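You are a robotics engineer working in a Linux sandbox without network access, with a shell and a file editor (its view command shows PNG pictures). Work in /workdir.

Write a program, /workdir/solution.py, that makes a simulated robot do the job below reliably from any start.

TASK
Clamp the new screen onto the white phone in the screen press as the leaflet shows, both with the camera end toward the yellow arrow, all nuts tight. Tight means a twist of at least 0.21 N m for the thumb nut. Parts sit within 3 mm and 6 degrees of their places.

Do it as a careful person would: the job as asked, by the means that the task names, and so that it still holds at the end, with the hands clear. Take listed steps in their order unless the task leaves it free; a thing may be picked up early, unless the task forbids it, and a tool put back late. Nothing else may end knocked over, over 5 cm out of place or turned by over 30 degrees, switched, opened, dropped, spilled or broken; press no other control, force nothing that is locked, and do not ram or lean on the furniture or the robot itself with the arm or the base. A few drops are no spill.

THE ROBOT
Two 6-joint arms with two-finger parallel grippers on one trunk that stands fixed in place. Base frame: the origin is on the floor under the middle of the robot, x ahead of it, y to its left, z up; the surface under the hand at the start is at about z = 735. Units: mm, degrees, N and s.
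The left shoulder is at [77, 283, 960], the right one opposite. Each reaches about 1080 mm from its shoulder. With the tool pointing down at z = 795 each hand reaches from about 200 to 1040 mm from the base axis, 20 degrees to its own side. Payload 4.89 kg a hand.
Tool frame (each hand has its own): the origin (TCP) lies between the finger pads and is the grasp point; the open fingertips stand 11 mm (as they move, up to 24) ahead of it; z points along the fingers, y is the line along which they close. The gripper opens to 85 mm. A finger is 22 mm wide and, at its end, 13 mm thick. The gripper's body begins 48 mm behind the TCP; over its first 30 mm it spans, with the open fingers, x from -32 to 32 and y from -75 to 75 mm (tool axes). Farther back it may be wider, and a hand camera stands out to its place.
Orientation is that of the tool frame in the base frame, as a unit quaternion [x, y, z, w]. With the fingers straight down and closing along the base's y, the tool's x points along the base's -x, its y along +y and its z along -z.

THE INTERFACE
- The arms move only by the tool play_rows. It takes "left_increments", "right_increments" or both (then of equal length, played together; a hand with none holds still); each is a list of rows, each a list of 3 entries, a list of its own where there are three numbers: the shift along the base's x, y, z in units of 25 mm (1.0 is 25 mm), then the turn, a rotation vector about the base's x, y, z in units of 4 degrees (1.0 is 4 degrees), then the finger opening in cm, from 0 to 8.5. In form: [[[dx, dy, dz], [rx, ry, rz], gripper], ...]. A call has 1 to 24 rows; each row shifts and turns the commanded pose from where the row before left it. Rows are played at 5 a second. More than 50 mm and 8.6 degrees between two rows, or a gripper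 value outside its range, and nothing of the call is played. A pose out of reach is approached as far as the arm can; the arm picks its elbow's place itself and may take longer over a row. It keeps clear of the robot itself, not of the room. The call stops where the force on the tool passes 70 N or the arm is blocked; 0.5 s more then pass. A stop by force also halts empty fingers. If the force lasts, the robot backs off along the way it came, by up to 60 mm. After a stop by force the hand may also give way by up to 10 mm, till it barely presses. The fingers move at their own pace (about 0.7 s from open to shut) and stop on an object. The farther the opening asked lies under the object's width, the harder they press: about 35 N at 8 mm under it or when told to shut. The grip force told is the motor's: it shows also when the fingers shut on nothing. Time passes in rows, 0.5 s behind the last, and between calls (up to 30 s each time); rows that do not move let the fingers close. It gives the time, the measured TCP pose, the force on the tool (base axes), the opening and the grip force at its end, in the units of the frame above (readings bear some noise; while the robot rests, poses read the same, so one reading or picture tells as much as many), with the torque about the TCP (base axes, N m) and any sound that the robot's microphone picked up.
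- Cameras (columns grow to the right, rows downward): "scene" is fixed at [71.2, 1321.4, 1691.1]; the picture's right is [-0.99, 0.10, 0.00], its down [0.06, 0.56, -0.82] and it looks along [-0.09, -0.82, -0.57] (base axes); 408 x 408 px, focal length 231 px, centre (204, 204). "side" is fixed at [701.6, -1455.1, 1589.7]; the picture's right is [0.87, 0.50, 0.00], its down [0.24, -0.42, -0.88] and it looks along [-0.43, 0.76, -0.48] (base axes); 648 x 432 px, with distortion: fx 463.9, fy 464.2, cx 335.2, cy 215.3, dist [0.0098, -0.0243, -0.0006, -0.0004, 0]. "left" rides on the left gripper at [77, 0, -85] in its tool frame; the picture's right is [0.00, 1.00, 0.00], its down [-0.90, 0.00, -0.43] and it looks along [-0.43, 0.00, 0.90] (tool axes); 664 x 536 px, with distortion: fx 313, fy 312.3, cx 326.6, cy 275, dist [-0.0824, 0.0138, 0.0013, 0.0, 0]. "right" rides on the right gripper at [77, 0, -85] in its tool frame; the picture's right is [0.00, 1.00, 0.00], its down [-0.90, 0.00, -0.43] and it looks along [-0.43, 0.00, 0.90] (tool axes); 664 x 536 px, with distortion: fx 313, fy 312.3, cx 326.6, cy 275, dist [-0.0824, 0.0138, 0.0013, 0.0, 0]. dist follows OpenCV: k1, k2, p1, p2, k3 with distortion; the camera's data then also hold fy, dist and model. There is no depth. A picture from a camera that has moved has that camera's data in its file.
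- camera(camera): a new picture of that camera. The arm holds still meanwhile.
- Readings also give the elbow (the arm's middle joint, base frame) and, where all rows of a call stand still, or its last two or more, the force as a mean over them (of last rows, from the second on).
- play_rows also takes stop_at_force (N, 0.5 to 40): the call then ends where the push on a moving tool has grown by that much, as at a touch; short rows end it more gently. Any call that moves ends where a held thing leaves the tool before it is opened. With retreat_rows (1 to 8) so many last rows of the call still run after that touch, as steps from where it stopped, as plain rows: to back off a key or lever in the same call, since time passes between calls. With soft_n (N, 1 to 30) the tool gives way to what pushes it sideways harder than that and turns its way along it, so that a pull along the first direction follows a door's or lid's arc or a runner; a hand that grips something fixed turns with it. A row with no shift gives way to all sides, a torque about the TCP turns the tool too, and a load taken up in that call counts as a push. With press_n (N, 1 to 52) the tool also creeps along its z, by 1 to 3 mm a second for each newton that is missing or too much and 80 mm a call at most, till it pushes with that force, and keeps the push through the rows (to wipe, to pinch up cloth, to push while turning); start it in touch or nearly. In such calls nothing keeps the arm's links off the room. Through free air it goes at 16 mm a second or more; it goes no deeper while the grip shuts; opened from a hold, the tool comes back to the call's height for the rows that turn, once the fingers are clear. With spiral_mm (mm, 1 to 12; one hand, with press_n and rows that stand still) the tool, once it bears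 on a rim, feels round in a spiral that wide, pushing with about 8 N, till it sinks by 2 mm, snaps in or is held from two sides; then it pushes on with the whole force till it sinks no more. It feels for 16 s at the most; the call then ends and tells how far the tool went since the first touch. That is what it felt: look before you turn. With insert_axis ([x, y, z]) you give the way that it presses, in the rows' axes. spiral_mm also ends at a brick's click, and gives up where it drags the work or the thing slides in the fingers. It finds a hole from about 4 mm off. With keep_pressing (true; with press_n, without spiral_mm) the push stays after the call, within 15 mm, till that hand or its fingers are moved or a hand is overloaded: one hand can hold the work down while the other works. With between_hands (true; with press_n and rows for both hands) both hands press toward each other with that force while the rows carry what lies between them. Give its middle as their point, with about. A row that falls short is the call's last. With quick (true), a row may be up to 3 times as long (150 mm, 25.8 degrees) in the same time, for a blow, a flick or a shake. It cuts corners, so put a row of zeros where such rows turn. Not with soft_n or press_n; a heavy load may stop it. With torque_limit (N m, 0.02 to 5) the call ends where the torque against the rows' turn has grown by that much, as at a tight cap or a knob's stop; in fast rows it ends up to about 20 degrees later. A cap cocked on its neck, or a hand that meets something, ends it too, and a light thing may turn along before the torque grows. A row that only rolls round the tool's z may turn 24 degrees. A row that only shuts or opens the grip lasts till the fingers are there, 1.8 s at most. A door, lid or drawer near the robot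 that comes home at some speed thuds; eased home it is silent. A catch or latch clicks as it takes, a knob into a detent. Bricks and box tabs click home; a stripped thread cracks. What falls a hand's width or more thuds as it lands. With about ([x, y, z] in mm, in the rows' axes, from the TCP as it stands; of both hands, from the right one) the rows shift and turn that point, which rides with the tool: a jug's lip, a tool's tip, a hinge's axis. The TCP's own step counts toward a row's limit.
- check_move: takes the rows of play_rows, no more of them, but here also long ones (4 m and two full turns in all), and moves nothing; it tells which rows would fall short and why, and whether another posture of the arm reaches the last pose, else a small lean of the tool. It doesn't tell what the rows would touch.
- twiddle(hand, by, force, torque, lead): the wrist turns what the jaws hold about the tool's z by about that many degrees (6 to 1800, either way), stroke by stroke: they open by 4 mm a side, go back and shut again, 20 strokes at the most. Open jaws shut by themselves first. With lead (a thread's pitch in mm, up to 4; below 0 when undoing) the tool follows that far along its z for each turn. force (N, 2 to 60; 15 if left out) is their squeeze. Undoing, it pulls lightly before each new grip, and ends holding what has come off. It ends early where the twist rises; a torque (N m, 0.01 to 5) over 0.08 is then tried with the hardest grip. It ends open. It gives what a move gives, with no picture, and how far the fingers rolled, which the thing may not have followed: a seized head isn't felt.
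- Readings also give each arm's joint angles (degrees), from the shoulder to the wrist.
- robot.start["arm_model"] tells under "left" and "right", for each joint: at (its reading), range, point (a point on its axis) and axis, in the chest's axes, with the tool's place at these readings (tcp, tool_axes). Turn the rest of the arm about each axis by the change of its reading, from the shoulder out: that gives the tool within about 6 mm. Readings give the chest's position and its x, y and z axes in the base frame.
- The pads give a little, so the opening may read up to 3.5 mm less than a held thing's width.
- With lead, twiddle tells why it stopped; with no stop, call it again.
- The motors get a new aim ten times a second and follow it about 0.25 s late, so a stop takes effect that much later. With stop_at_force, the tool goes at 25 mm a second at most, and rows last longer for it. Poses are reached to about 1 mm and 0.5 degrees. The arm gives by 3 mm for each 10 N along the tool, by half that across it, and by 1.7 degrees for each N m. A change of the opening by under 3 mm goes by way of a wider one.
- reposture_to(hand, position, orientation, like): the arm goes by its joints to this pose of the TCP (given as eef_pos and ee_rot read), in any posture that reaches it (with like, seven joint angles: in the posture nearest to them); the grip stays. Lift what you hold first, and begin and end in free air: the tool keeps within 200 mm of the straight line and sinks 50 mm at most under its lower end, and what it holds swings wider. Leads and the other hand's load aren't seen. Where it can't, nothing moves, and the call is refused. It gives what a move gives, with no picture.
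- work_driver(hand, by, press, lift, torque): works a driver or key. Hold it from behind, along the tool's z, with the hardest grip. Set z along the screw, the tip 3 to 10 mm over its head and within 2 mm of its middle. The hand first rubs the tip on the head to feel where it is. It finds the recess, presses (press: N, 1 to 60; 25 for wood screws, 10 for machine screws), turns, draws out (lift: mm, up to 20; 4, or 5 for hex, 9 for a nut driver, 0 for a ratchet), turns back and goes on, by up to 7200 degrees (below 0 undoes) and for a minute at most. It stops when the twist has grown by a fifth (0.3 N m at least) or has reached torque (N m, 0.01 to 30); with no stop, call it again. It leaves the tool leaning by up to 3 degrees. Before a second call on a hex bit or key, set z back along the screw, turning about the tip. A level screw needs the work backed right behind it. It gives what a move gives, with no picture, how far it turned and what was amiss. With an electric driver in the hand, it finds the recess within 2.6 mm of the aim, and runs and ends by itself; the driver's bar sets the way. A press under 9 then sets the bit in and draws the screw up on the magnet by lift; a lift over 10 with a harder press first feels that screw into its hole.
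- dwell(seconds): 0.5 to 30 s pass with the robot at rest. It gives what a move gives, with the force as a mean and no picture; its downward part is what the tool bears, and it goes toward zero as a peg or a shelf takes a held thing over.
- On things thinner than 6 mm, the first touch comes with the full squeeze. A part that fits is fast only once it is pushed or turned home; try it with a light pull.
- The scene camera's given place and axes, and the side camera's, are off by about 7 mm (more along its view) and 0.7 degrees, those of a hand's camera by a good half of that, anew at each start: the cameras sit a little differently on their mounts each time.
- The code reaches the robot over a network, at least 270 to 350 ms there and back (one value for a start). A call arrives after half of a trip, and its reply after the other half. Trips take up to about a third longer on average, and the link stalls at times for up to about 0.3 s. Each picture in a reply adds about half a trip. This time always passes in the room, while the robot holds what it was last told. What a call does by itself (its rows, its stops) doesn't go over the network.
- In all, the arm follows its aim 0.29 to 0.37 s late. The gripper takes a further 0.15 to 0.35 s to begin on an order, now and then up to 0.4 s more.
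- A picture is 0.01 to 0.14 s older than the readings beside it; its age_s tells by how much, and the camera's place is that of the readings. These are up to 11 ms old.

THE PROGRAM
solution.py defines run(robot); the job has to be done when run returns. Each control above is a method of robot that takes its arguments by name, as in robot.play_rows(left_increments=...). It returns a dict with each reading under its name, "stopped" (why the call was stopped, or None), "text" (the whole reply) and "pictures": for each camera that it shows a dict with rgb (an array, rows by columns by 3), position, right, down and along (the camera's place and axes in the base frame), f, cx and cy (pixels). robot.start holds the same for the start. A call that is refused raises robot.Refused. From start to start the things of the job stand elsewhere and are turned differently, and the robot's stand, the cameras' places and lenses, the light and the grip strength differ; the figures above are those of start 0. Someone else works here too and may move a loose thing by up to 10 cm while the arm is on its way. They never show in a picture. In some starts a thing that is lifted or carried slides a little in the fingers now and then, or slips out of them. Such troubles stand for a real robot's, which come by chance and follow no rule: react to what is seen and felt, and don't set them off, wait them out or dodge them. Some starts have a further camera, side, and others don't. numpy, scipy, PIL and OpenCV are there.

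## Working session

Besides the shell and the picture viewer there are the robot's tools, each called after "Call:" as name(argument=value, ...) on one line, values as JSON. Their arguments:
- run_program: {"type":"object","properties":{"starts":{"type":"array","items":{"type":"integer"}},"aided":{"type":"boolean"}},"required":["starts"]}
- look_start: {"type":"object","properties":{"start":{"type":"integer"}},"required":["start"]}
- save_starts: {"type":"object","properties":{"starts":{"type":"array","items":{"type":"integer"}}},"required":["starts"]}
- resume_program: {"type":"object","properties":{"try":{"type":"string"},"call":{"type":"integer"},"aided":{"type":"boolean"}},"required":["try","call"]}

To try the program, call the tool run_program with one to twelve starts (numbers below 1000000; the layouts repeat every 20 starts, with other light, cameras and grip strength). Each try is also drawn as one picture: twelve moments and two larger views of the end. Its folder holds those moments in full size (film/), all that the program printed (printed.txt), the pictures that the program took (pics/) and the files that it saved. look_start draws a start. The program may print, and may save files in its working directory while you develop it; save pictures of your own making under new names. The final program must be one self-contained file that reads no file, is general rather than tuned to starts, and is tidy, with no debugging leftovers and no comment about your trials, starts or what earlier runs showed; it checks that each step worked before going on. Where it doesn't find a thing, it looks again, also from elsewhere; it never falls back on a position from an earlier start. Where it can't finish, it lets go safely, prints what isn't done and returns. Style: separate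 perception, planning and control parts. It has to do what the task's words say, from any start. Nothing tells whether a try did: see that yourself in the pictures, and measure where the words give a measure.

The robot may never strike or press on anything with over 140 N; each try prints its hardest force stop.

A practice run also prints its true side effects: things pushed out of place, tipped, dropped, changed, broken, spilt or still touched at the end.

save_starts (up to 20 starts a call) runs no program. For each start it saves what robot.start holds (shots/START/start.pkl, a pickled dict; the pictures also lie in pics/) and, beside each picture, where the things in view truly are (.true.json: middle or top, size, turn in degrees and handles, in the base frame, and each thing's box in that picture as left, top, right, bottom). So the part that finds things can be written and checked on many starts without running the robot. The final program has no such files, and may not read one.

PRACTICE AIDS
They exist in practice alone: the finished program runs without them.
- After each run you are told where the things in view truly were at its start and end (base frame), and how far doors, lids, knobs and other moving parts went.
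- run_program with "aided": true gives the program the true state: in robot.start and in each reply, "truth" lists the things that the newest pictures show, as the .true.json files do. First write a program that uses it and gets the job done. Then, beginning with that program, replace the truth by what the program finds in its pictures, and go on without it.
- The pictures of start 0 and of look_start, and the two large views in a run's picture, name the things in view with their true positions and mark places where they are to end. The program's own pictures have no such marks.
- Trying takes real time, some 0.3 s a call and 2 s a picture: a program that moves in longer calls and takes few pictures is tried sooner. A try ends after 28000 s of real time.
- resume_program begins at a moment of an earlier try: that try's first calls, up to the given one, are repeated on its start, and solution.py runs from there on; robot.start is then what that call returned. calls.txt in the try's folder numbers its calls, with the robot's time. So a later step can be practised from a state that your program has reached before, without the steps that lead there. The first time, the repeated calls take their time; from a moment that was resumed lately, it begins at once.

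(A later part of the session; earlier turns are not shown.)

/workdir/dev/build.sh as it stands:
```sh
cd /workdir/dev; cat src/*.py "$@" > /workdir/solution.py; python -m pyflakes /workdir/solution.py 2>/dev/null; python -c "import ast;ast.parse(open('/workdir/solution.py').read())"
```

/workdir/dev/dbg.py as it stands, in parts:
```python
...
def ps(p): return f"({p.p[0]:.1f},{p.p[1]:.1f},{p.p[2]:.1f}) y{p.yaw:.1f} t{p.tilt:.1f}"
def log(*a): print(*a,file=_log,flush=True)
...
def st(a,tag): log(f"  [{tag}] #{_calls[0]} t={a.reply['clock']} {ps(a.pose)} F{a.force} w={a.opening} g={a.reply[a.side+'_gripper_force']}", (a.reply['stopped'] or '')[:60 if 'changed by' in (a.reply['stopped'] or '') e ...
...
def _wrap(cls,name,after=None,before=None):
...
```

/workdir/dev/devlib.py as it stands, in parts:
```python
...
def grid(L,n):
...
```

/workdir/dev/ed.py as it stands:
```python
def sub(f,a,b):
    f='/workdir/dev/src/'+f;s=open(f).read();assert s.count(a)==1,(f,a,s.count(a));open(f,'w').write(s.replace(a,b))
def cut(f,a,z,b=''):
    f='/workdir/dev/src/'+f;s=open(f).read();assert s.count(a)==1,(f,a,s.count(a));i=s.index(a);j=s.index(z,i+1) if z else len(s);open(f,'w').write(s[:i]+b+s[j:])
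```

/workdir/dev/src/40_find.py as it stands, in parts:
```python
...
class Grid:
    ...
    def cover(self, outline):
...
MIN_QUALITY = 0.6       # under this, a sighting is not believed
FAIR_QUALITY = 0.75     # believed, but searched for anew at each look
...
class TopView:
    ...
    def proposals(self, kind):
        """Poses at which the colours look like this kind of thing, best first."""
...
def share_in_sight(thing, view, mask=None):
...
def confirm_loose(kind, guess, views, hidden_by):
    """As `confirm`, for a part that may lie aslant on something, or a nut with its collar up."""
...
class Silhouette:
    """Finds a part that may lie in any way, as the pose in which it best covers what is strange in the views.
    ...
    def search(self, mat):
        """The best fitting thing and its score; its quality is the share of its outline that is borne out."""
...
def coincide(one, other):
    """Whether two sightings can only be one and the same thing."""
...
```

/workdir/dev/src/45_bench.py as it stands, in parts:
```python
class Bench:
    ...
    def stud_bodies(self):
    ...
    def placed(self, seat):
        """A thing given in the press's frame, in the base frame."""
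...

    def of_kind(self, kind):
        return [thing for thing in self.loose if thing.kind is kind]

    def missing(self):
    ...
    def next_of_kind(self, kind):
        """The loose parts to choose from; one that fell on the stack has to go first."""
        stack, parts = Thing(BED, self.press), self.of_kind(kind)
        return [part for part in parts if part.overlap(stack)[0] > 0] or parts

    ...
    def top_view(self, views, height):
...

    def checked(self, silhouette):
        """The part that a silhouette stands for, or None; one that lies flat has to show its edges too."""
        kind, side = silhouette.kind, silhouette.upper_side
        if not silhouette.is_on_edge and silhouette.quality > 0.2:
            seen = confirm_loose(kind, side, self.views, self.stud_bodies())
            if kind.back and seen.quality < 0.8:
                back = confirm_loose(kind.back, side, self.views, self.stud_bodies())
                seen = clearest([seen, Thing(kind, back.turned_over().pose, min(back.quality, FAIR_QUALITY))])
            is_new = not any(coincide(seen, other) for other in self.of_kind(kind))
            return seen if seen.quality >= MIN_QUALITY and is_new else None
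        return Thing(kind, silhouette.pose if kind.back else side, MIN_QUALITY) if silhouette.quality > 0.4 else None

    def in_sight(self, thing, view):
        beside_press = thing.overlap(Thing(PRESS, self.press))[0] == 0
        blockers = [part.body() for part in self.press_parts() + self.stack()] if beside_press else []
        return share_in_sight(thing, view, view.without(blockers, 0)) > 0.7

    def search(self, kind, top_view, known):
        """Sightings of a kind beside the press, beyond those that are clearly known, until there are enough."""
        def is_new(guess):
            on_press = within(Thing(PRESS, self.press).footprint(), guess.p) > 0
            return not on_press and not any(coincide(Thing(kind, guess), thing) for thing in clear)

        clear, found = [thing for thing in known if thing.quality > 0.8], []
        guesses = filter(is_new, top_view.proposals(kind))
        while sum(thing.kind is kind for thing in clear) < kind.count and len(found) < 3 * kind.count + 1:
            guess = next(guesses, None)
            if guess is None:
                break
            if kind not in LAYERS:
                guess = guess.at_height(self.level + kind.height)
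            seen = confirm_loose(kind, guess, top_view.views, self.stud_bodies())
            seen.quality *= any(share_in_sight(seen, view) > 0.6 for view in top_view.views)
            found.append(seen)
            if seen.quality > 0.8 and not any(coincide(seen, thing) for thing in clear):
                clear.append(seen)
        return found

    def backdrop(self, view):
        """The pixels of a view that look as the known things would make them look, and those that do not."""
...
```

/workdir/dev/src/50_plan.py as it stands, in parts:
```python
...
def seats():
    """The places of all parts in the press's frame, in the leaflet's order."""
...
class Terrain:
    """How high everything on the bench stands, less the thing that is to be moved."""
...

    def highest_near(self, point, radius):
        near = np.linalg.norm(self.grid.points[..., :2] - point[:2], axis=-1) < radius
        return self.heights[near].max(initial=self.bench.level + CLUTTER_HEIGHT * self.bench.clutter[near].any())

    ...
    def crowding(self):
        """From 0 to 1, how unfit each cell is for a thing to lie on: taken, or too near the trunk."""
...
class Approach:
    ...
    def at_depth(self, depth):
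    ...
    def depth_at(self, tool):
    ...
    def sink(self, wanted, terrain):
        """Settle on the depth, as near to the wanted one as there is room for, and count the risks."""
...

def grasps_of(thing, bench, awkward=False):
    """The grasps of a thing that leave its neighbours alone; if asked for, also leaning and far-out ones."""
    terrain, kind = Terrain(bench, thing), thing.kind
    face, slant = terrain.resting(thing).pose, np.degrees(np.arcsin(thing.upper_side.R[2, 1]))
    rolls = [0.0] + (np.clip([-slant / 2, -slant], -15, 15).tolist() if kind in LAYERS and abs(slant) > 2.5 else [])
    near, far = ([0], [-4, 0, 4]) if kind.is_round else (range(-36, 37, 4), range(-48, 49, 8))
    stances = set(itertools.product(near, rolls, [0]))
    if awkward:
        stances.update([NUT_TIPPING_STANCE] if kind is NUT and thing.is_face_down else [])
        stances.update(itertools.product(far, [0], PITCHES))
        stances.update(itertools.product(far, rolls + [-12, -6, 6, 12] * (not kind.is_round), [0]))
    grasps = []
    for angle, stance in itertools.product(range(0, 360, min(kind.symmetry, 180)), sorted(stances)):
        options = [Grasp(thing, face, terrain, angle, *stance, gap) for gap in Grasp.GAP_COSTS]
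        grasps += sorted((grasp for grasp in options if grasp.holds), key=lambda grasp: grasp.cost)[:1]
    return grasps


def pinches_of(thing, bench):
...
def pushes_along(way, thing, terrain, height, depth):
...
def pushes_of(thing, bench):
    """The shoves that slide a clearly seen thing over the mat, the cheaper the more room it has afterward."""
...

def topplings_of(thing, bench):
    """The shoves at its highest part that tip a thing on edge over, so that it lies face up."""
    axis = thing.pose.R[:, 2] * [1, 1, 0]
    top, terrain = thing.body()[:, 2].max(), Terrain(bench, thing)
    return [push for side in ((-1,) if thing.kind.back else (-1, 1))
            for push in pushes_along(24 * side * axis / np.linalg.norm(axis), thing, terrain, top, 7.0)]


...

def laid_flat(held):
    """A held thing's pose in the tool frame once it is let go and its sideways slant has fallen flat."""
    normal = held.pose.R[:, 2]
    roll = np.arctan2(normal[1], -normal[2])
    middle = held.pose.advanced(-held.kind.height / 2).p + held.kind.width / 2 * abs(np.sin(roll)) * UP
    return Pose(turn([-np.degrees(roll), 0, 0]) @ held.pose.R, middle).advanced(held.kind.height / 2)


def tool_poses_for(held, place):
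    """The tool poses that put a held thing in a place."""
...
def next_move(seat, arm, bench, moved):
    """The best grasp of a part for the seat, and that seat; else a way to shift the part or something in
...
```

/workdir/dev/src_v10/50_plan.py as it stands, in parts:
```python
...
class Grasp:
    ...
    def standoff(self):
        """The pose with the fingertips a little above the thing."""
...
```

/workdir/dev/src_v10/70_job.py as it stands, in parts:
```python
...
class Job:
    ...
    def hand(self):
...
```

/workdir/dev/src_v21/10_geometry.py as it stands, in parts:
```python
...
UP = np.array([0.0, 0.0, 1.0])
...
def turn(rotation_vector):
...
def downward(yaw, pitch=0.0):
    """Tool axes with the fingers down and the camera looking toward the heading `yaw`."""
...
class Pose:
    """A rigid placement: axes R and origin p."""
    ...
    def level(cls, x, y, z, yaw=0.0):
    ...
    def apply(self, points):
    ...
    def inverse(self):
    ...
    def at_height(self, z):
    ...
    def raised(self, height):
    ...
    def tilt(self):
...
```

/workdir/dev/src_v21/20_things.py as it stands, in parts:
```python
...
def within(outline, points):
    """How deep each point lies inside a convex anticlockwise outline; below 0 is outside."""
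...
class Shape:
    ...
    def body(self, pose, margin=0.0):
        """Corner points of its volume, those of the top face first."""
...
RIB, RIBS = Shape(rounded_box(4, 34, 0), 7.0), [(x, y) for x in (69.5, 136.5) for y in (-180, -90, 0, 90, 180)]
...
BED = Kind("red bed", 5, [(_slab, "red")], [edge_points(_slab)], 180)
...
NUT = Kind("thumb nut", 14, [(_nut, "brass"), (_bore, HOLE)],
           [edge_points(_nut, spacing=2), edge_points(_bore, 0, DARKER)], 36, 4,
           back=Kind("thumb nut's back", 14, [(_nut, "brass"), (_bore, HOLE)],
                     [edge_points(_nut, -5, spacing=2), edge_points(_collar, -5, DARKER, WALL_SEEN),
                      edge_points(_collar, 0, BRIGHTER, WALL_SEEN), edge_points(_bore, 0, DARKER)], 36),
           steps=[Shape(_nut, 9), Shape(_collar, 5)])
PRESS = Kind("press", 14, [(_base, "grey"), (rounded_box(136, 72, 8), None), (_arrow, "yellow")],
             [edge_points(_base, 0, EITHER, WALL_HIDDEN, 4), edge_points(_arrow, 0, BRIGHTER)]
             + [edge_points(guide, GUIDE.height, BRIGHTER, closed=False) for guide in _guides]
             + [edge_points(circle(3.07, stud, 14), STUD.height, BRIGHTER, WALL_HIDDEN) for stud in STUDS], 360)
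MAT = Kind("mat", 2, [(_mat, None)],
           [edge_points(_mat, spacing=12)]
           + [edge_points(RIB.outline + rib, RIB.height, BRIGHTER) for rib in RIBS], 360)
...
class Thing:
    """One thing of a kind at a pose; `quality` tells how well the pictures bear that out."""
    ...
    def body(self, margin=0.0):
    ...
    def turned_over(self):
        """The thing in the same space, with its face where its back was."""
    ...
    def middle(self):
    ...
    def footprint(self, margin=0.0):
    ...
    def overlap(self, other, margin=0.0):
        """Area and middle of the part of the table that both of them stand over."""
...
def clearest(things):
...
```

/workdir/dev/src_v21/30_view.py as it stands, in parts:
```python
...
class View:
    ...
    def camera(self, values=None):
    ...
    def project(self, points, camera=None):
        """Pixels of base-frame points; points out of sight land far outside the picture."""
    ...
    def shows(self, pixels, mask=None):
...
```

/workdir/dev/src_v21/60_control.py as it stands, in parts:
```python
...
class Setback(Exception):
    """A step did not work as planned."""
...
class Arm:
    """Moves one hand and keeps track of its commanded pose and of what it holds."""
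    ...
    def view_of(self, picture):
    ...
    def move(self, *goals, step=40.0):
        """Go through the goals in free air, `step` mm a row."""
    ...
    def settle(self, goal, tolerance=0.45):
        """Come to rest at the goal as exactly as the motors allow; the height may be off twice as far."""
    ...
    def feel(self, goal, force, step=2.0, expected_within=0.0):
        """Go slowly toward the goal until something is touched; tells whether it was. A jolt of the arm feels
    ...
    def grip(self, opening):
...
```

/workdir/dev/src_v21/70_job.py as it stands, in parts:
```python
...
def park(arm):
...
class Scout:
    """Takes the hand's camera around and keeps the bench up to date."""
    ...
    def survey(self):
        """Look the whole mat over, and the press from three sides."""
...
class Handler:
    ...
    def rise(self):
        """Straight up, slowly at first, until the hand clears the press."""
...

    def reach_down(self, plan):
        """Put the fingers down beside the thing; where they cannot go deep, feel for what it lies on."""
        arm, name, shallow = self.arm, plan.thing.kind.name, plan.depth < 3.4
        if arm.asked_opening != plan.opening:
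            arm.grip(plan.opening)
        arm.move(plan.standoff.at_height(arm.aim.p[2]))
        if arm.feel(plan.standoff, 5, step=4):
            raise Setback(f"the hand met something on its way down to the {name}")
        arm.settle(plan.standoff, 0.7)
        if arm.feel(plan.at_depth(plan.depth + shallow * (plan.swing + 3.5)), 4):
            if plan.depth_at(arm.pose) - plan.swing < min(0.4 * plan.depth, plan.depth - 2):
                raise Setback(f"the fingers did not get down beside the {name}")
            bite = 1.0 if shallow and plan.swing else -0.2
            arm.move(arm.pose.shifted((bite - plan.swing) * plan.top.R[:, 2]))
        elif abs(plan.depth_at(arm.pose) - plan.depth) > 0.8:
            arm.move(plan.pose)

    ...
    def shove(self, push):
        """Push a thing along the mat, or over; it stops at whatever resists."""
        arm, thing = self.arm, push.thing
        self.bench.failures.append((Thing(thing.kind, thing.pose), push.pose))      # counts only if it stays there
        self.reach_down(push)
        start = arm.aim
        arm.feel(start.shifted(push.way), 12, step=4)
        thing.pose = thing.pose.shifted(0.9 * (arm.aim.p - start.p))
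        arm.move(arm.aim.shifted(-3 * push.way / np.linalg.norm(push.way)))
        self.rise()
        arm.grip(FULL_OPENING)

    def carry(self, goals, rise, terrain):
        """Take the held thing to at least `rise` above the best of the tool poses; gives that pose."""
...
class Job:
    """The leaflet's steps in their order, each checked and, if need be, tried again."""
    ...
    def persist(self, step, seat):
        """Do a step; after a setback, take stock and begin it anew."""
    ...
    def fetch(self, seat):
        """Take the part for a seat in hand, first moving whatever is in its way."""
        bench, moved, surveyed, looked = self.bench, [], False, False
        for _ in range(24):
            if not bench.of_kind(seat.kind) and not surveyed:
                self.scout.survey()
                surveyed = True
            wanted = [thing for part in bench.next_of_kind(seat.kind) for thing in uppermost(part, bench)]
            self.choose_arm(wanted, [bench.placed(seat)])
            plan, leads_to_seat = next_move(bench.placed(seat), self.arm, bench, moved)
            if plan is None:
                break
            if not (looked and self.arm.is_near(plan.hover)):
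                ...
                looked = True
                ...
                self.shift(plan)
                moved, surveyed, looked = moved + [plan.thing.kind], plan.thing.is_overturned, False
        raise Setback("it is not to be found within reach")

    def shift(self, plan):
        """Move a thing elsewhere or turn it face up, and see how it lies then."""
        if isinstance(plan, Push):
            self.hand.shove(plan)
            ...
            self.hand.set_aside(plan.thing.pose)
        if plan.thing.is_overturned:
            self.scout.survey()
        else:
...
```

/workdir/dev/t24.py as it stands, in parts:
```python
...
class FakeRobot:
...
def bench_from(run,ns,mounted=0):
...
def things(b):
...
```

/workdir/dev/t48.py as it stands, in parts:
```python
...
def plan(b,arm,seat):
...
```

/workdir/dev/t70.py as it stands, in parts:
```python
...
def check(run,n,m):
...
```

```bash
cd /workdir/dev; (timeout 550 python t70.py 029_start161 029_start162 029_start164 029_start165 029_start166 029_start170 029_start171 029_start179 022_start15 026_start2 > a.txt 2>&1 &) ; timeout 550 python t70.py 027_start144 027_start145 027_start147 027_start148 027_start150 027_start152 027_start154 027_start156 027_start157 022_start1 022_start4 022_start8 > b.txt 2>&1; sleep 20; cat a.txt b.txt | cut -c1-170
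```

```text
029_start161 7 0
     was screen (186.6,10.0,-6.8) y-1.8 t1.6 down=False q0.55 -> None
     now screen (185.5,9.5,-6.2) yaw -2.0 tilt 0.7 False q0.56 -> None
029_start161 83 11
     was thumb nut (16.1,-30.4,41.1) y125.6 t37.2 down=False q0.63 -> (435.6,-140.4,792.1) y125.7 t37.2 down=False q0.60
     now thumb nut (15.3,-30.5,43.3) yaw 143.3 tilt 17.5 False q0.60 -> ('(433.1,-141.0,793.4) yaw 143.4 tilt 8.6', np.False_, np.float64(0.99))
029_start161 91 11
     was thumb nut (13.7,-33.2,13.8) y-158.1 t84.6 down=False q0.28 -> None
029_start162 7 0
     was cross bar (107.8,233.5,-2.3) y88.5 t20.4 down=False q0.13 -> None
     now cross bar (106.4,227.7,0.8) yaw 86.9 tilt 21.3 False q0.14 -> None
029_start162 21 1
     was phone (32.2,71.9,11.8) y7.4 t47.6 down=False q0.66 -> (346.5,50.1,763.1) y9.2 t47.6 down=False q0.60
     now phone (32.4,72.4,11.5) yaw 6.9 tilt 48.1 False q0.66 -> ('(346.7,50.5,762.8) yaw 8.7 tilt 48.1', np.False_, 0.6)
029_start164 7 0
     was cross bar (-35.3,139.9,12.0) y16.3 t33.3 down=True q0.17 -> None
     now cross bar (-37.5,150.5,-2.8) yaw 4.3 tilt 53.5 True q0.11 -> None
029_start165 7 0
     was screen (177.9,0.2,-5.3) y1.4 t1.2 down=False q0.54 -> None
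029_start165 15 0
     was red bed (28.9,-13.7,19.9) y-174.0 t16.5 down=False q0.82 -> (406.3,-64.4,770.4) y-173.9 t14.1 down=False q0.79
     was screen (177.3,0.5,-4.6) y1.3 t2.3 down=False q0.55 -> None
     now red bed (28.5,-13.6,20.0) yaw -174.1 tilt 15.2 False q0.81 -> ('(406.3,-64.4,770.4) yaw -173.8 tilt 14.0', np.False_, np.float64(0.78))
     now screen (177.9,0.8,-6.4) yaw 0.4 tilt 1.7 False q0.55 -> None
029_start165 25 0
     was screen (178.1,0.7,-5.8) y1.1 t0.8 down=False q0.60 -> None
     now screen (177.8,0.6,-4.8) yaw 1.2 tilt 2.6 False q0.57 -> None
     now cross bar (173.4,18.6,-2.3) yaw -177.6 tilt 8.3 False q0.47 -> None
029_start166 7 0
     was cross bar (-68.6,197.5,-11.9) y176.6 t4.9 down=True q0.42 -> None
     now cross bar (-66.8,196.7,-2.5) yaw -3.9 tilt 3.0 False q0.43 -> None
029_start166 19 1
     was cross bar (-67.6,198.2,-12.6) y178.5 t1.1 down=True q0.45 -> None
     now cross bar (-67.9,198.1,-12.8) yaw -2.6 tilt 1.4 True q0.44 -> None
029_start170 7 0
     was screen (193.3,6.2,-3.3) y-0.6 t5.6 down=False q0.21 -> None
     was cross bar (15.8,224.7,-3.7) y3.5 t10.7 down=False q0.36 -> None
     now screen (193.4,6.0,-7.0) yaw -0.3 tilt 3.2 False q0.21 -> None
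     now cross bar (16.4,223.1,-0.5) yaw -171.6 tilt 6.7 False q0.39 -> None
029_start170 22 2
     was screen (192.8,6.4,-1.4) y0.0 t8.2 down=False q0.22 -> None
     now screen (193.1,6.1,-3.3) yaw -0.0 tilt 5.7 False q0.22 -> None
029_start171 7 0
     was screen (179.2,-78.2,-7.0) y155.4 t1.5 down=False q0.39 -> None
     was cross bar (184.0,-61.7,-4.8) y-28.0 t1.1 down=False q0.33 -> None
     now screen (178.6,-77.9,-6.0) yaw -24.3 tilt 1.5 False q0.39 -> None
     now cross bar (182.2,-61.4,-4.1) yaw -28.2 tilt 1.5 False q0.33 -> None
029_start171 22 2
     was screen (178.8,-77.9,-6.6) y155.8 t0.4 down=False q0.37 -> None
     now screen (178.6,-77.9,-6.0) yaw 155.3 tilt 0.7 False q0.37 -> None
029_start179 7 0
     was screen (177.9,9.7,-8.3) y-166.5 t3.3 down=False q0.32 -> None
     now screen (180.8,10.2,-7.8) yaw -168.1 tilt 2.3 False q0.33 -> None
029_start179 15 0
     was screen (181.5,10.8,-8.7) y0.8 t2.7 down=False q0.35 -> None
     now screen (181.2,11.5,-8.8) yaw 0.3 tilt 4.8 False q0.35 -> None
022_start15 15 0
     was buffer (-80.8,-3.8,1.4) y-114.4 t77.8 down=False q0.25 -> None
     now buffer (-72.2,-2.1,2.8) yaw -49.0 tilt 12.4 True q0.16 -> None
022_start15 27 1
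     was phone (35.0,6.1,20.0) y5.9 t12.4 down=False q0.63 -> (360.9,7.3,774.1) y6.8 t11.3 down=False q0.95
     now phone (34.6,6.8,22.4) yaw 5.4 tilt 9.7 False q0.64 -> ('(360.9,7.3,774.1) yaw 6.8 tilt 11.3', np.False_, np.float64(0.95))
022_start15 66 4
     was pressure plate (79.3,-18.2,17.7) y-29.0 t29.5 down=True q0.67 -> (408.5,-17.3,776.4) y-29.1 t28.5 down=False q0.99
     now pressure plate (78.2,-17.3,17.6) yaw -29.2 tilt 30.3 True q0.69 -> ('(408.5,-17.3,776.4) yaw -29.1 tilt 28.5', np.False_, np.float64(0.99))
026_start2 7 0
     was cross bar (106.9,239.8,-0.9) y83.1 t25.9 down=False q0.15 -> None
     now cross bar (105.3,231.2,-1.9) yaw 83.3 tilt 14.4 False q0.14 -> None
026_start2 103 10
     was thumb nut (32.6,-173.1,2.3) y10.8 t50.1 down=False q0.49 -> (354.3,-195.2,753.3) y12.6 t50.1 down=False q0.60
     now thumb nut (34.2,-173.7,2.3) yaw 2.7 tilt 30.8 False q0.57 -> None
     now buffer (38.5,-172.9,-11.3) yaw -135.6 tilt 3.5 True q0.51 -> None
026_start2 114 12
     was thumb nut (55.3,-185.3,1.8) y131.4 t2.5 down=False q0.62 -> None
     now thumb nut (57.8,-182.3,1.6) yaw 115.3 tilt 49.4 False q0.76 -> ('(379.7,-203.7,752.5) yaw 117.0 tilt 49.4', np.False_, 0.6)
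027_start144 7 0
     was cross bar (-46.2,193.9,-2.4) y13.1 t7.7 down=False q0.46 -> (373.8,160.9,745.6) y4.8 t6.3 down=False q0.83
     was cross bar (-38.8,157.1,2.9) y176.8 t16.6 down=False q0.15 -> None
     now cross bar (-47.0,195.1,-2.3) yaw -166.8 tilt 16.7 False q0.50 -> ('(373.8,160.8,745.6) yaw -175.1 tilt 6.3', np.False_, np.float64(0.83))
     now cross bar (-36.2,142.1,2.6) yaw 14.0 tilt 17.3 True q0.15 -> None
027_start144 23 2
     was cross bar (-43.9,194.9,-4.0) y12.8 t1.3 down=False q0.28 -> None
     now cross bar (-45.7,196.0,-6.1) yaw 11.9 tilt 2.4 False q0.29 -> None
027_start145 7 0
     was screen (177.9,0.7,-5.8) y0.7 t1.1 down=False q0.54 -> None
     now screen (178.0,0.6,-6.0) yaw 0.7 tilt 1.2 False q0.54 -> None
027_start145 22 2
     was screen (178.0,0.7,-5.6) y0.7 t1.4 down=False q0.55 -> None
     now screen (178.4,0.3,-5.8) yaw 0.8 tilt 0.7 False q0.55 -> None
027_start147 7 0
     was screen (178.1,0.5,-6.2) y0.6 t0.6 down=False q0.61 -> None
     now screen (178.6,0.1,-6.2) yaw 0.5 tilt 1.5 False q0.60 -> None
027_start147 22 2
     was screen (178.7,0.2,-6.9) y0.9 t2.6 down=False q0.59 -> None
     now screen (178.2,0.6,-5.7) yaw 0.8 tilt 1.0 False q0.60 -> None
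027_start148 7 0
     was screen (-183.9,-2.4,-6.2) y177.9 t2.0 down=False q0.53 -> None
     now screen (-184.0,-2.0,-5.9) yaw 176.6 tilt 1.0 False q0.52 -> None
027_start148 23 2
     was screen (-183.1,-3.0,-5.0) y177.5 t1.1 down=False q0.53 -> None
     now screen (-182.7,-2.8,-4.6) yaw 177.1 tilt 1.1 False q0.53 -> None
027_start150 7 0
     was screen (193.0,6.3,-1.3) y0.3 t8.9 down=False q0.25 -> None
     was cross bar (187.8,22.9,-3.7) y0.4 t6.1 down=False q0.30 -> None
     now screen (193.0,6.2,-5.7) yaw -0.0 tilt 0.3 False q0.24 -> None
     now cross bar (189.9,23.8,-3.4) yaw 0.1 tilt 2.6 False q0.30 -> None
027_start150 22 2
     was screen (193.4,5.8,-5.9) y-0.2 t2.5 down=False q0.22 -> None
     now screen (193.0,6.4,-3.5) yaw -0.2 tilt 5.0 False q0.22 -> None
027_start150 44 3
     was yellow pad (2.3,-9.1,20.1) y-0.9 t9.6 down=False q0.75 -> (412.7,-16.5,774.3) y0.3 t11.4 down=False q0.96
     now yellow pad (0.2,-9.9,16.3) yaw 179.9 tilt 6.9 True q0.76 -> ('(412.7,-16.5,774.3) yaw -179.7 tilt 11.4', np.False_, np.float64(0.96))
027_start152 7 0
     was cross bar (-16.5,192.5,0.0) y-7.6 t12.1 down=False q0.23 -> None
     now cross bar (-14.2,198.1,-10.6) yaw 179.6 tilt 1.7 True q0.26 -> None
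027_start154 7 0
     was cross bar (62.5,239.7,-4.4) y178.8 t5.5 down=False q0.40 -> (382.0,234.1,744.6) y-178.1 t1.6 down=False q0.79
     now cross bar (61.6,239.3,-5.0) yaw -1.7 tilt 1.6 False q0.37 -> ('(382.0,234.1,744.6) yaw 1.9 tilt 1.6', np.False_, np.float64(0.79))
027_start156 7 0
     was cross bar (62.3,227.8,-11.6) y-146.9 t10.7 down=True q0.33 -> (413.5,197.0,744.3) y-141.8 t1.0 down=False q0.94
     now cross bar (59.7,227.2,-1.2) yaw -146.4 tilt 15.2 False q0.32 -> ('(413.5,197.0,744.3) yaw -141.9 tilt 1.2', np.False_, np.float64(0.94))
027_start157 59 11
     was thumb nut (17.4,18.1,39.9) y141.3 t31.0 down=False q0.65 -> (335.4,22.3,793.4) y138.9 t6.7 down=False q0.95
     now thumb nut (15.6,18.0,42.1) yaw 140.5 tilt 3.2 False q0.66 -> ('(335.3,22.3,793.4) yaw 138.9 tilt 7.3', np.False_, np.float64(0.95))
022_start1 7 0
     was screen (186.5,9.8,-7.8) y-2.2 t4.2 down=False q0.56 -> None
     now screen (186.9,9.7,-7.3) yaw -1.3 tilt 2.9 False q0.56 -> None
022_start1 15 0
     was screen (185.7,10.0,-6.7) y-1.8 t0.7 down=False q0.57 -> None
     was red bed (50.0,65.0,15.7) y-3.2 t62.2 down=False q0.78 -> (469.2,-44.6,766.5) y-3.0 t62.2 down=False q0.60
     was screen (185.9,10.2,-7.0) y-2.7 t1.8 down=False q0.56 -> None
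     now screen (186.1,9.6,-7.9) yaw -1.9 tilt 3.5 False q0.57 -> None
     now red bed (49.8,65.9,14.6) yaw 176.4 tilt 63.3 False q0.79 -> ('(469.1,-43.7,765.4) yaw 176.6 tilt 63.3', np.False_, 0.6)
     now screen (186.5,9.6,-7.6) yaw -1.9 tilt 2.6 False q0.56 -> None
022_start1 23 0
     was screen (186.8,9.8,-7.6) y-2.1 t3.5 down=False q0.60 -> None
     now screen (186.7,9.6,-7.7) yaw -2.1 tilt 2.6 False q0.60 -> None
022_start4 7 0
     was cross bar (-37.3,153.8,5.0) y-2.3 t12.3 down=False q0.13 -> None
     now cross bar (-37.5,151.6,7.0) yaw 0.2 tilt 14.8 False q0.13 -> None
022_start4 15 0
     was red bed (22.6,-11.8,19.4) y179.8 t13.9 down=False q0.80 -> (416.7,-53.0,770.8) y172.4 t13.9 down=False q0.99
     was cross bar (-34.6,149.3,-4.8) y6.0 t60.2 down=True q0.08 -> None
     now red bed (23.5,-12.0,19.3) yaw 179.5 tilt 13.7 False q0.80 -> ('(416.7,-53.0,770.8) yaw 172.4 tilt 13.8', np.False_, np.float64(0.99))
     now cross bar (-37.2,161.0,1.2) yaw -11.9 tilt 11.3 False q0.12 -> None
022_start4 27 1
     was phone (57.0,7.6,21.4) y-4.2 t26.5 down=False q0.63 -> (451.6,-38.0,775.1) y-11.5 t28.6 down=False q0.98
     was cross bar (-34.4,158.7,-9.2) y-6.5 t23.7 down=True q0.06 -> None
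     now phone (56.0,7.9,23.0) yaw -4.0 tilt 26.1 False q0.63 -> ('(451.6,-38.0,775.1) yaw -11.5 tilt 28.6', np.False_, np.float64(0.98))
     now cross bar (-35.7,143.1,3.7) yaw 14.9 tilt 21.9 True q0.11 -> None
022_start8 7 0
     was screen (-184.4,-1.9,-6.5) y176.9 t1.4 down=False q0.52 -> None
     now screen (-184.1,-2.3,-5.5) yaw 177.6 tilt 1.2 False q0.52 -> None
022_start8 15 0
     was red bed (-19.2,-16.8,23.6) y-4.3 t46.2 down=False q0.79 -> (340.0,5.0,774.8) y179.2 t46.2 down=False q0.60
     was screen (-183.7,-1.8,-6.5) y177.3 t1.2 down=False q0.52 -> None
     now red bed (-20.0,-17.1,24.3) yaw -4.4 tilt 45.7 False q0.79 -> ('(340.8,5.3,775.6) yaw 179.1 tilt 45.7', np.False_, 0.6)
     now screen (-183.6,-1.7,-5.8) yaw 176.7 tilt 1.1 False q0.52 -> None
022_start8 23 0
     was screen (-184.2,-2.0,-6.9) y177.0 t1.0 down=False q0.53 -> None
     now screen (-184.1,-2.2,-6.9) yaw 177.1 tilt 1.6 False q0.54 -> None
```

```bash
cd /workdir/dev; python - <<'E'
from ed import *
cut('45_bench.py','''    def checked(self, silhouette):''','''    def in_sight(self''','''    def checked(self, silhouette):
        """The part that a silhouette stands for, or None. Its edges tell its pose better, if they show;
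        they have to on a part that lies flat, unless it is too small for the silhouette to tell its tilt."""
        kind, side = silhouette.kind, silhouette.upper_side
        if side.tilt < 60 and silhouette.quality > 0.2:
            seen = confirm_loose(kind, side, self.views, self.stud_bodies())
            if kind.back and seen.quality < 0.8:
                back = confirm_loose(kind.back, side, self.views, self.stud_bodies())
                seen = clearest([seen, Thing(kind, back.turned_over().pose, min(back.quality, FAIR_QUALITY))])
            if seen.quality >= (FAIR_QUALITY if silhouette.is_on_edge else MIN_QUALITY):
                return None if any(coincide(seen, other) for other in self.of_kind(kind)) else seen
        half_hidden = kind.is_round and self.is_on_press(silhouette)
        if (silhouette.is_on_edge or kind.is_round) and silhouette.quality > (0.15 if half_hidden else 0.4):
            return Thing(kind, silhouette.pose if kind.back else side, MIN_QUALITY)
        return None

''')
sub('45_bench.py','''    def of_kind(self, kind):''','''    def is_on_press(self, thing):
        return within(Thing(PRESS, self.press).footprint(), thing.middle) > 0

    def of_kind(self, kind):''')
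sub('45_bench.py','''            on_press = within(Thing(PRESS, self.press).footprint(), guess.p) > 0
            return not on_press and not any(coincide(Thing(kind, guess), thing) for thing in clear)

        clear, found = [thing for thing in known if thing.quality > 0.8], []
        guesses = filter(is_new, top_view.proposals(kind))''','''            return not self.is_on_press(guess) and not any(coincide(guess, thing) for thing in clear)

        clear, found = [thing for thing in known if thing.quality > 0.8], []
        guesses = (pose for pose in top_view.proposals(kind) if is_new(Thing(kind, pose)))''')
sub('45_bench.py','''        """The loose parts to choose from; one that fell on the stack has to go first."""
        stack, parts = Thing(BED, self.press), self.of_kind(kind)
        return [part for part in parts if part.overlap(stack)[0] > 0] or parts''','''        """The loose parts to choose from; one that fell on the press has to go first."""
        stack, parts = Thing(BED, self.press), self.of_kind(kind)
        return [part for part in parts if part.overlap(stack)[0] > 0 or self.is_on_press(part)] or parts''')
E
cat > t71.py <<'E'
from t70 import *
for run,n,m in [('029_start161',91,11),('029_start161',108,14),('029_start161',115,14),('029_start161',122,14),('022_start15',15,0),('026_start2',103,11)]:
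    print(run,n);b=check(run,n,m);print([k.name for k in b.missing()]);
    if m>0: things(b)
E
python t71.py; python show.py 029_161:89,90,91 022_15:13,14,15
```

```text
029_start161 91
[]
   thumb nut (351.5,-294.5,750.9) yaw -9.3 tilt 0.8 q1.00
   thumb nut (623.4,-324.4,750.9) yaw -11.3 tilt 0.9 q0.99
   thumb nut (417.5,-355.4,750.1) yaw 0.0 tilt 9.4 q0.98
   thumb nut (743.4,-138.8,748.7) yaw 14.3 tilt 28.9 q0.60
029_start161 108
[]
   thumb nut (727.9,-39.3,752.7) yaw 1.8 tilt 28.4 q0.65
029_start161 115
     now thumb nut (15.4,-33.1,14.1) yaw 174.4 tilt 81.7 False q0.28 -> ('(434.5,-143.5,765.1) yaw 174.4 tilt 81.7', np.False_, 0.6)
[]
   thumb nut (434.5,-143.5,765.1) yaw 174.4 tilt 81.7 q0.60
029_start161 122
     now thumb nut (13.1,-32.4,14.0) yaw -164.8 tilt 89.2 False q0.28 -> ('(432.1,-142.9,765.0) yaw -164.9 tilt 89.2', np.False_, 0.6)
[]
   thumb nut (432.1,-142.9,765.0) yaw -164.9 tilt 89.2 q0.60
022_start15 15
     now buffer (-72.2,-2.1,2.8) yaw -49.0 tilt 12.4 True q0.16 -> ('(256.9,-3.3,765.3) yaw -49.0 tilt 12.4', np.False_, 0.6)
[]
026_start2 103
     now thumb nut (32.4,-172.6,1.7) yaw 8.2 tilt 57.0 False q0.59 -> ('(354.1,-194.7,752.6) yaw 10.0 tilt 57.0', np.False_, 0.6)
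[]
   thumb nut (558.1,-72.4,750.9) yaw -4.9 tilt 0.7 q0.99
   thumb nut (346.0,-133.7,736.9) yaw 8.6 tilt 0.8 q0.75
   thumb nut (335.8,-201.2,736.9) yaw 10.6 tilt 0.6 q0.75
   thumb nut (354.1,-194.7,752.6) yaw 10.0 tilt 57.0 q0.60
```

View /tmp/a.png

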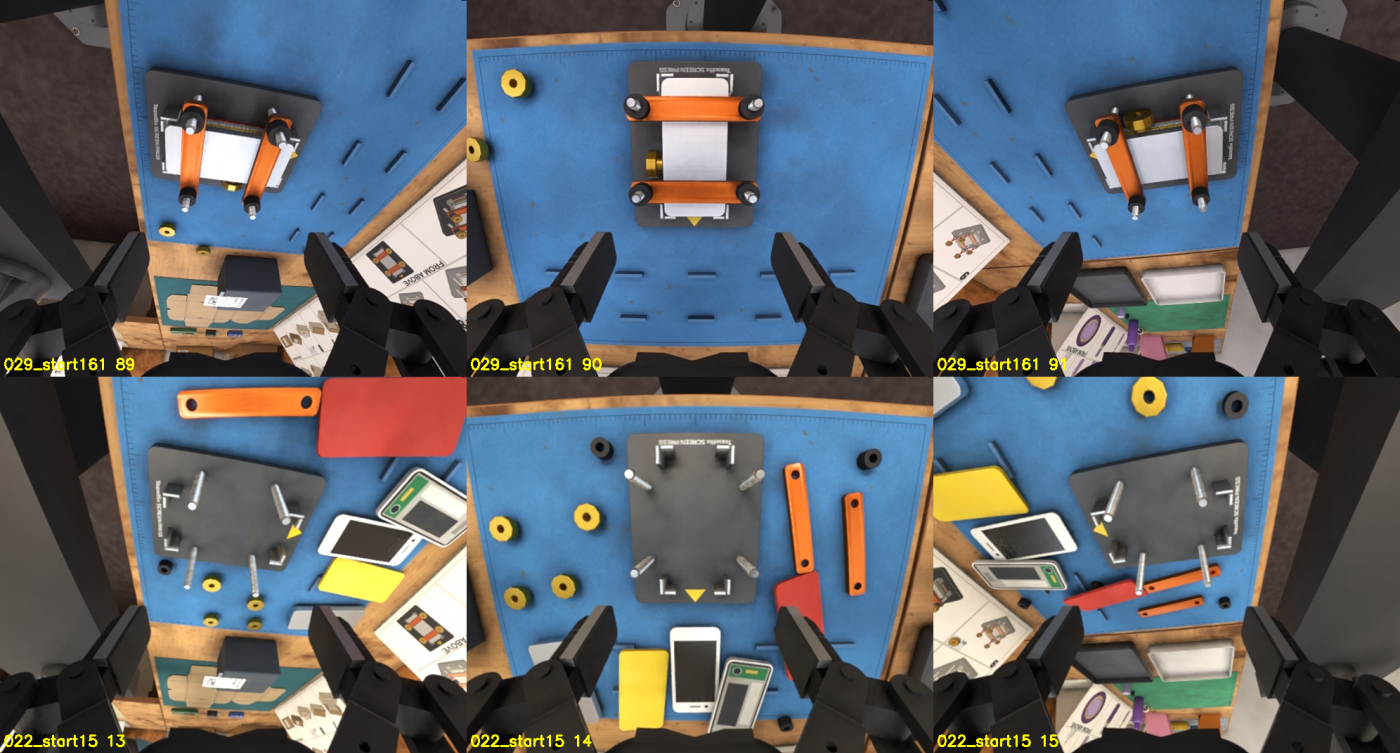

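```bash
cd /workdir/dev; python - <<'E'
from ed import *
sub('45_bench.py','''            seen.quality *= any(share_in_sight(seen, view) > 0.6 for view in top_view.views)
''','''            in_sight = any(share_in_sight(seen, view) > 0.6 for view in top_view.views)
            among_clutter = within(MAT.body(self.mat)[:4, :2], seen.middle) < -25
            seen.quality *= in_sight and not (among_clutter and seen.quality < FAIR_QUALITY)
''')
sub('50_plan.py','''    def highest_near(self''','''    def lets_pass(self, thing, way):
        """Whether nothing higher than a rib stands in the way of a thing that is moved level."""
        core = thing.body(-4)
        ahead = self.grid.cover(np.vstack([core, core + way])) & ~self.grid.cover(thing.body(2))
        return (self.heights[ahead] < thing.body()[:, 2].min() + RIB.height + 3).all()

    def highest_near(self''')
sub('50_plan.py','''def grasps_of(thing''','''class Drag(Approach):
    """Drawing a small thing along `way` with the shut fingertips pressed on its top, `offset` ahead of its middle."""

    def __init__(self, thing, terrain, way, offset, heading):
        place = thing.middle + offset * way / np.linalg.norm(way)
        super().__init__(thing, Pose(downward(heading), (*place[:2], thing.body()[:, 2].max() + 4)), 0, 0.0, 0.0)
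        self.way = way
        self.sink(12.0, terrain)
        self.holds = self.depth > 6
        self.cost += 0.3 * offset + 0.3 * (12 - self.depth)


def grasps_of(thing''')
cut('50_plan.py','''def topplings_of(thing''','''def laid_flat(held''','''def drags_of(thing, bench):
    """The ways to draw a thing out of a corner where the fingers get neither around nor behind it."""
    terrain, drags = Terrain(bench, thing), []
    for bearing, distance in itertools.product(bench.press.yaw + np.arange(0, 360, 45), (25, 45)):
        way = distance * turn(bearing * UP)[:, 0]
        if terrain.lets_pass(thing, way) and within(MAT.body(bench.mat)[:4, :2], thing.middle + way) > 20:
            for offset, angle in itertools.product((0, 4, 8), (0, 90, 180, 270)):
                drags.append(Drag(thing, terrain, way, offset, bearing + angle))
                drags[-1].cost += 16 + 10 * terrain.crowding[bench.grid.cover(thing.body(10) + way)].mean()
    return [drag for drag in drags if drag.holds]


def topplings_of(thing, bench):
    """The shoves at its highest part that tip a thing on edge over, so that it lies face up."""
    axis = thing.pose.R[:, 2] * [1, 1, 0]
    top, terrain = thing.body()[:, 2].max(), Terrain(bench, thing)
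    ways = [24 * side * axis / np.linalg.norm(axis) for side in ((-1,) if thing.kind.back else (-1, 1))]
    return [push for way in ways if not thing.kind.is_round or terrain.lets_pass(thing, way / 2)
            for push in pushes_along(way, thing, terrain, top, 7.0)]


def ways_to_shift(thing, bench):
    drags = drags_of(thing, bench) if thing.kind.is_round else []
    if not thing.is_on_edge:
        return grasps_of(thing, bench, awkward=True) + pushes_of(thing, bench) + drags
    if thing.kind.is_round:
        return topplings_of(thing, bench) + drags
    return pinches_of(thing, bench) + (topplings_of(thing, bench) if thing.pose.tilt > 75 else [])


''')
cut('70_job.py','''    def reach_down(self, plan):''','''        if arm.feel(plan.at_depth(plan.depth + shallow''','''    def close_in(self, plan):
        """Bring the fingertips down to just over the thing."""
        arm = self.arm
        if arm.asked_opening != plan.opening:
            arm.grip(plan.opening)
        arm.move(plan.standoff.at_height(arm.aim.p[2]))
        if arm.feel(plan.standoff, 5, step=4):
            raise Setback(f"the hand met something on its way down to the {plan.thing.kind.name}")
        arm.settle(plan.standoff, 0.7)

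    def bear_on(self, drag):
        """Press the fingertips lightly on the top of the thing."""
        self.close_in(drag)
        if self.arm.feel(drag.pose, 4):
            self.arm.move(self.arm.pose.raised(-1.5))

    def reach_down(self, plan):
        """Put the fingers down beside the thing; where they cannot go deep, feel for what it lies on."""
        arm, name, shallow = self.arm, plan.thing.kind.name, plan.depth < 3.4
        self.close_in(plan)
''')
sub('70_job.py','''        """Push a thing along the mat, or over; it stops at whatever resists."""''','''        """Push or draw a thing along, or over; it stops at whatever resists."""''')
sub('70_job.py','''        self.reach_down(push)
''','''        (self.bear_on if isinstance(push, Drag) else self.reach_down)(push)
''')
sub('70_job.py','''        if isinstance(plan, Push):''','''        if isinstance(plan, (Push, Drag)):''')
sub('70_job.py','''                moved, surveyed, looked = moved + [plan.thing.kind], plan.thing.is_overturned, False''','''                moved, surveyed, looked = moved + [plan.thing.kind], may_tumble(plan), False''')
sub('70_job.py','''        if plan.thing.is_overturned:
            self.scout.survey()''','''        if may_tumble(plan):
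            self.scout.survey()''')
sub('50_plan.py','''def laid_flat(held''','''def may_tumble(plan):
    """Whether there is no telling how the thing will lie once it has been shifted that way."""
    return plan.thing.is_overturned or isinstance(plan, Drag)


def laid_flat(held''')
E
cat >> dbg.py <<'E'
_wrap(Handler,'bear_on',lambda s,r,g:st(s.arm,f'bears depth={g.depth_at(s.arm.pose):.1f}'),lambda s,g:log(f'  Drag {g.thing.kind.name} {ps(g.thing.pose)} q{g.thing.quality:.2f} h{g.pose.heading:.0f} {g.way} off{np.linalg.norm((g.top.p-g.thing.middle)[:2]):.0f} depth{g.depth:.1f} cost{g.cost:.1f}'))
E
cat > t72.py <<'E'
from t70 import *
from t43 import gs
import t48
def gs(g): return f'{type(g).__name__} {g.thing.kind.name} h{g.pose.heading:.0f} {g.way} tilt{g.pose.tilt:.0f} d{g.depth:.1f} c{g.cost:.1f} at {g.top.p}'
for run,n,m in [('029_start161',83,11),('029_start161',91,11),('029_start161',108,14),('029_start161',122,14)]:
    print(run,n);b=check(run,n,m);arm=Arm(FakeRobot(1),'right');arm.aim=arm.aim.at_height(860)
    t0=time.time();g,s=next_move(b.placed(seats()[m]),arm,b,[]);print('  ->',g and gs(g),bool(s),time.time()-t0)
    for t in b.next_of_kind(NUT):
        for g in sorted(ways_to_shift(t,b),key=lambda g:g.cost)[:4]:print('      ',gs(g))
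E
python t72.py; grep -n "hover pic\|== fit" ../runs/029_start161/log.txt | sed -n 18,40p | cut -c1-90; sed -n 440,447p ../runs/029_start161/calls.txt | cut -c1-150
```

```text
029_start161 83
     now thumb nut (15.3,-30.5,43.3) yaw 143.3 tilt 17.5 False q0.60 -> ('(433.1,-141.0,793.4) yaw 143.4 tilt 8.6', np.False_, np.float64(0.99))
  -> Grasp thumb nut h-37 [0. 0. 0.] tilt9 d8.3 c4.2 at [ 433.13 -141.04  793.4 ] True 0.2951228618621826
       Grasp thumb nut h-180 [0. 0. 0.] tilt7 d12.7 c2.4 at [ 433.13 -141.04  793.4 ]
       Grasp thumb nut h0 [0. 0. 0.] tilt7 d12.7 c2.4 at [ 433.13 -141.04  793.4 ]
       Grasp thumb nut h-180 [0. 0. 0.] tilt7 d12.7 c2.8 at [ 429.93 -138.67  793.06]
       Grasp thumb nut h0 [0. 0. 0.] tilt7 d12.7 c2.8 at [ 429.93 -138.67  793.06]
029_start161 91
     now thumb nut (14.7,-32.7,14.8) yaw 168.5 tilt 85.3 False q0.29 -> ('(434.2,-142.9,765.7) yaw 168.6 tilt 85.3', np.False_, 0.6)
  -> Drag thumb nut h0 [  0.14 -45.     0.  ] tilt0 d7.1 c23.6 at [ 431.79 -149.4   783.34] False 0.6163949966430664
       Drag thumb nut h0 [  0.14 -45.     0.  ] tilt0 d7.1 c23.6 at [ 431.79 -149.4   783.34]
       Drag thumb nut h-180 [  0.14 -45.     0.  ] tilt0 d7.1 c23.6 at [ 431.79 -149.4   783.34]
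       Drag thumb nut h0 [  0.14 -45.     0.  ] tilt0 d12.0 c24.6 at [ 431.82 -157.4   783.34]
       Drag thumb nut h-180 [  0.14 -45.     0.  ] tilt0 d12.0 c24.6 at [ 431.82 -157.4   783.34]
029_start161 108
     now thumb nut (14.9,-32.9,15.3) yaw 171.2 tilt 85.0 False q0.28 -> ('(433.9,-143.3,766.2) yaw 171.1 tilt 85.0', np.False_, 0.6)
  -> None False 0.41644740104675293
029_start161 122
     now thumb nut (13.1,-32.4,14.0) yaw -164.8 tilt 89.2 False q0.28 -> ('(432.1,-142.9,765.0) yaw -164.9 tilt 89.2', np.False_, 0.6)
  -> None False 0.1906719207763672
93:== fit_part screen #236 t=812.0
94:  hover pic42 yellow pad (596.2,-138.1,748.8) y6.7 t11.3 h7 tilt11 Grasp c3.7
103:  hover pic44 screen (605.0,-100.4,745.4) y-2.1 t0.4 h-2 tilt0 Grasp c0.0
113:== fit_part yellow pad #280 t=907.7
114:  hover pic49 yellow pad (423.6,29.5,741.9) y30.1 t0.2 h30 tilt0 Grasp c1.0
123:== fit_part pressure plate #300 t=941.6
124:  hover pic53 pressure plate (581.1,-254.5,752.1) y0.2 t12.0 h0 tilt12 Grasp c4.5
133:== fit_part cross bar #320 t=977.6
134:  hover pic57 cross bar (534.4,-36.1,744.9) y165.1 t0.2 h-15 tilt0 Grasp c1.6
143:== fit_part cross bar #338 t=1013.8
144:  hover pic60 cross bar (435.4,117.8,744.9) y0.9 t0.0 h1 tilt0 Grasp c1.6
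152:== fit_part buffer #357 t=1053.3
153:  hover pic63 buffer (471.4,10.5,752.9) y-45.0 t0.6 h45 tilt0 Grasp c1.1
167:== fit_part buffer #384 t=1103.8
168:  hover pic67 buffer (468.3,-241.3,748.9) y0.1 t0.1 h30 tilt0 Grasp c1.1
176:== fit_part buffer #403 t=1139.9
177:  hover pic70 buffer (349.9,118.9,748.9) y0.0 t0.1 h30 tilt0 Grasp c1.1
186:== fit_part buffer #424 t=1179.8
187:  hover pic73 buffer (319.8,-5.3,748.9) y0.1 t0.2 h30 tilt0 Grasp c1.4
195:== fit_nut thumb nut #442 t=1212.8
196:  hover pic76 thumb nut (402.1,-267.4,750.9) y0.3 t0.6 h36 tilt0 Grasp c0.9
206:  hover pic84 thumb nut (435.6,-140.4,792.1) y125.7 t37.2 h97 tilt15 Push c5.2
214:  hover pic92 thumb nut (351.5,-294.2,750.9) y-9.3 t1.0 h27 tilt0 Grasp c0.9
440 1210.7 s play_rows
441 1212.8 s play_rows
442 1213.1 s camera
443 1215.4 s check_move
444 1215.8 s check_move
445 1219.0 s play_rows
446 1219.4 s camera
447 1221.1 s check_move
```

```bash
cd /workdir/dev; cat > t73.py <<'E'
from t70 import *
def sheet(b,V,centre,things=(),r=45,k=2.2):
    rows=[[],[]]
    for v in V:
        u,s=b.backdrop(v);im=np.clip(v.image[:,:,::-1],0,255).astype(np.uint8).copy();e=np.full_like(im,128);e[u]=(255,100,0);e[s]=(0,0,255)
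        c=v.project(centre[None])[0]
        if not v.shows(c[None])[0]: continue
        M=np.float32([[k,0,k*(r-c[0])],[0,k,k*(r-c[1])]]);n=int(2*r*k)
        a,e=cv2.warpAffine(im,M,(n,n),flags=cv2.INTER_CUBIC),cv2.warpAffine(e,M,(n,n),flags=cv2.INTER_NEAREST)
        for t in things:
            cv2.polylines(e,[cv2.convexHull(((v.project(t.body())-c+r)*k).astype(np.int32))],True,(0,255,0),1)
        rows[0].append(a);rows[1].append(e)
    return np.vstack([np.hstack(x) for x in rows])
if __name__=='__main__':
    b,V=bench_from('029_start161',range(85,92),11)
    t,_=Silhouette(NUT,V,[b.backdrop(v) for v in V],b.ground).search(b.mat)
    cv2.imwrite('/tmp/a.png',sheet(b,V,np.array([433,-148,764.]),[t]))
E
python t73.py
```

```text
(no output)
```

View /tmp/a.png

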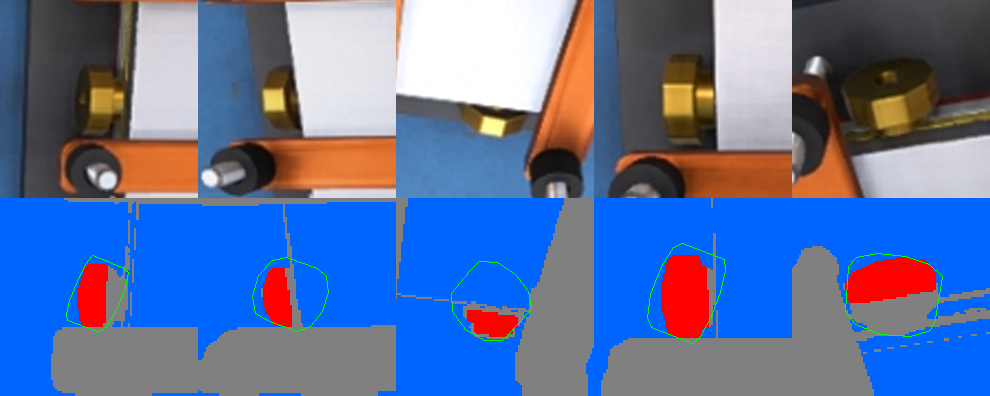

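```bash
cd /workdir/dev; cat > exp7.py <<'E'

_M,_N,_SEED,_CAP=11,7,1,1300
_seen=[]
def _look(s):
    reply=s.robot.camera(camera=s.side);_seen.append(reply.get('truth',[]))
    return s.view_of(reply['pictures'][s.side])
Arm.look=_look
_sv=Scout.survey
def _survey(s):
    _sv(s);b=s.bench;name={'thumb nut':'thumb nut','buffer':'rubber buffer'}[seats()[_M].kind.name]
    T={(tuple(b.press.inverse().apply(t['centre']).round().tolist()),round(t['tilt'])) for T in _seen[-7:] for t in T if t['name']==name}
    log('   TRUTH',sorted(t for t in T if abs(t[0][0])<110 and abs(t[0][1])<110 and not(abs(abs(t[0][0])-36)<2 and abs(abs(t[0][1])-46)<2)),'| seen',[(b.press.inverse().apply(t.middle).round().tolist(),round(t.pose.tilt),bool(t.is_face_down),round(float(t.quality),2)) for t in b.of_kind(seats()[_M].kind) if np.linalg.norm(t.middle-b.press.p)<130])
Scout.survey=_survey
def _jobrun(job):
    b=job.bench;b.mounted=job.seats[:_M];seat=job.seats[_M];rng=np.random.default_rng(_SEED);t0=time.time()
    park(job.idle);job.scout.survey();job.ATTEMPTS=3
    for k in range(_N):
        try: job.persist(job.fetch,seat)
        except Setback: log('EXP FAILED');b.loose=[t for t in b.loose if not b.is_on_press(t)];job.persist(job.fetch,seat)
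        if time.time()-t0>_CAP or k==_N-1: break
        arm=job.arm;x,y=rng.uniform(-16,16),rng.choice([-1,1])*rng.uniform(26,52)
        job.hand.carry(tool_poses_for(arm.held,Thing(seat.kind,b.press@Pose.level(x,y,71+seat.kind.height))),1,Terrain(b))
        arm.held=None;arm.grip(60);log(f'EXP DROP {x:.0f} {y:.0f} real {time.time()-t0:.0f}');job.hand.rise();job.scout.survey()
Job.run=_jobrun
E
bash build.sh dbg.py exp7.py resume.py
```

```text
(no output)
```

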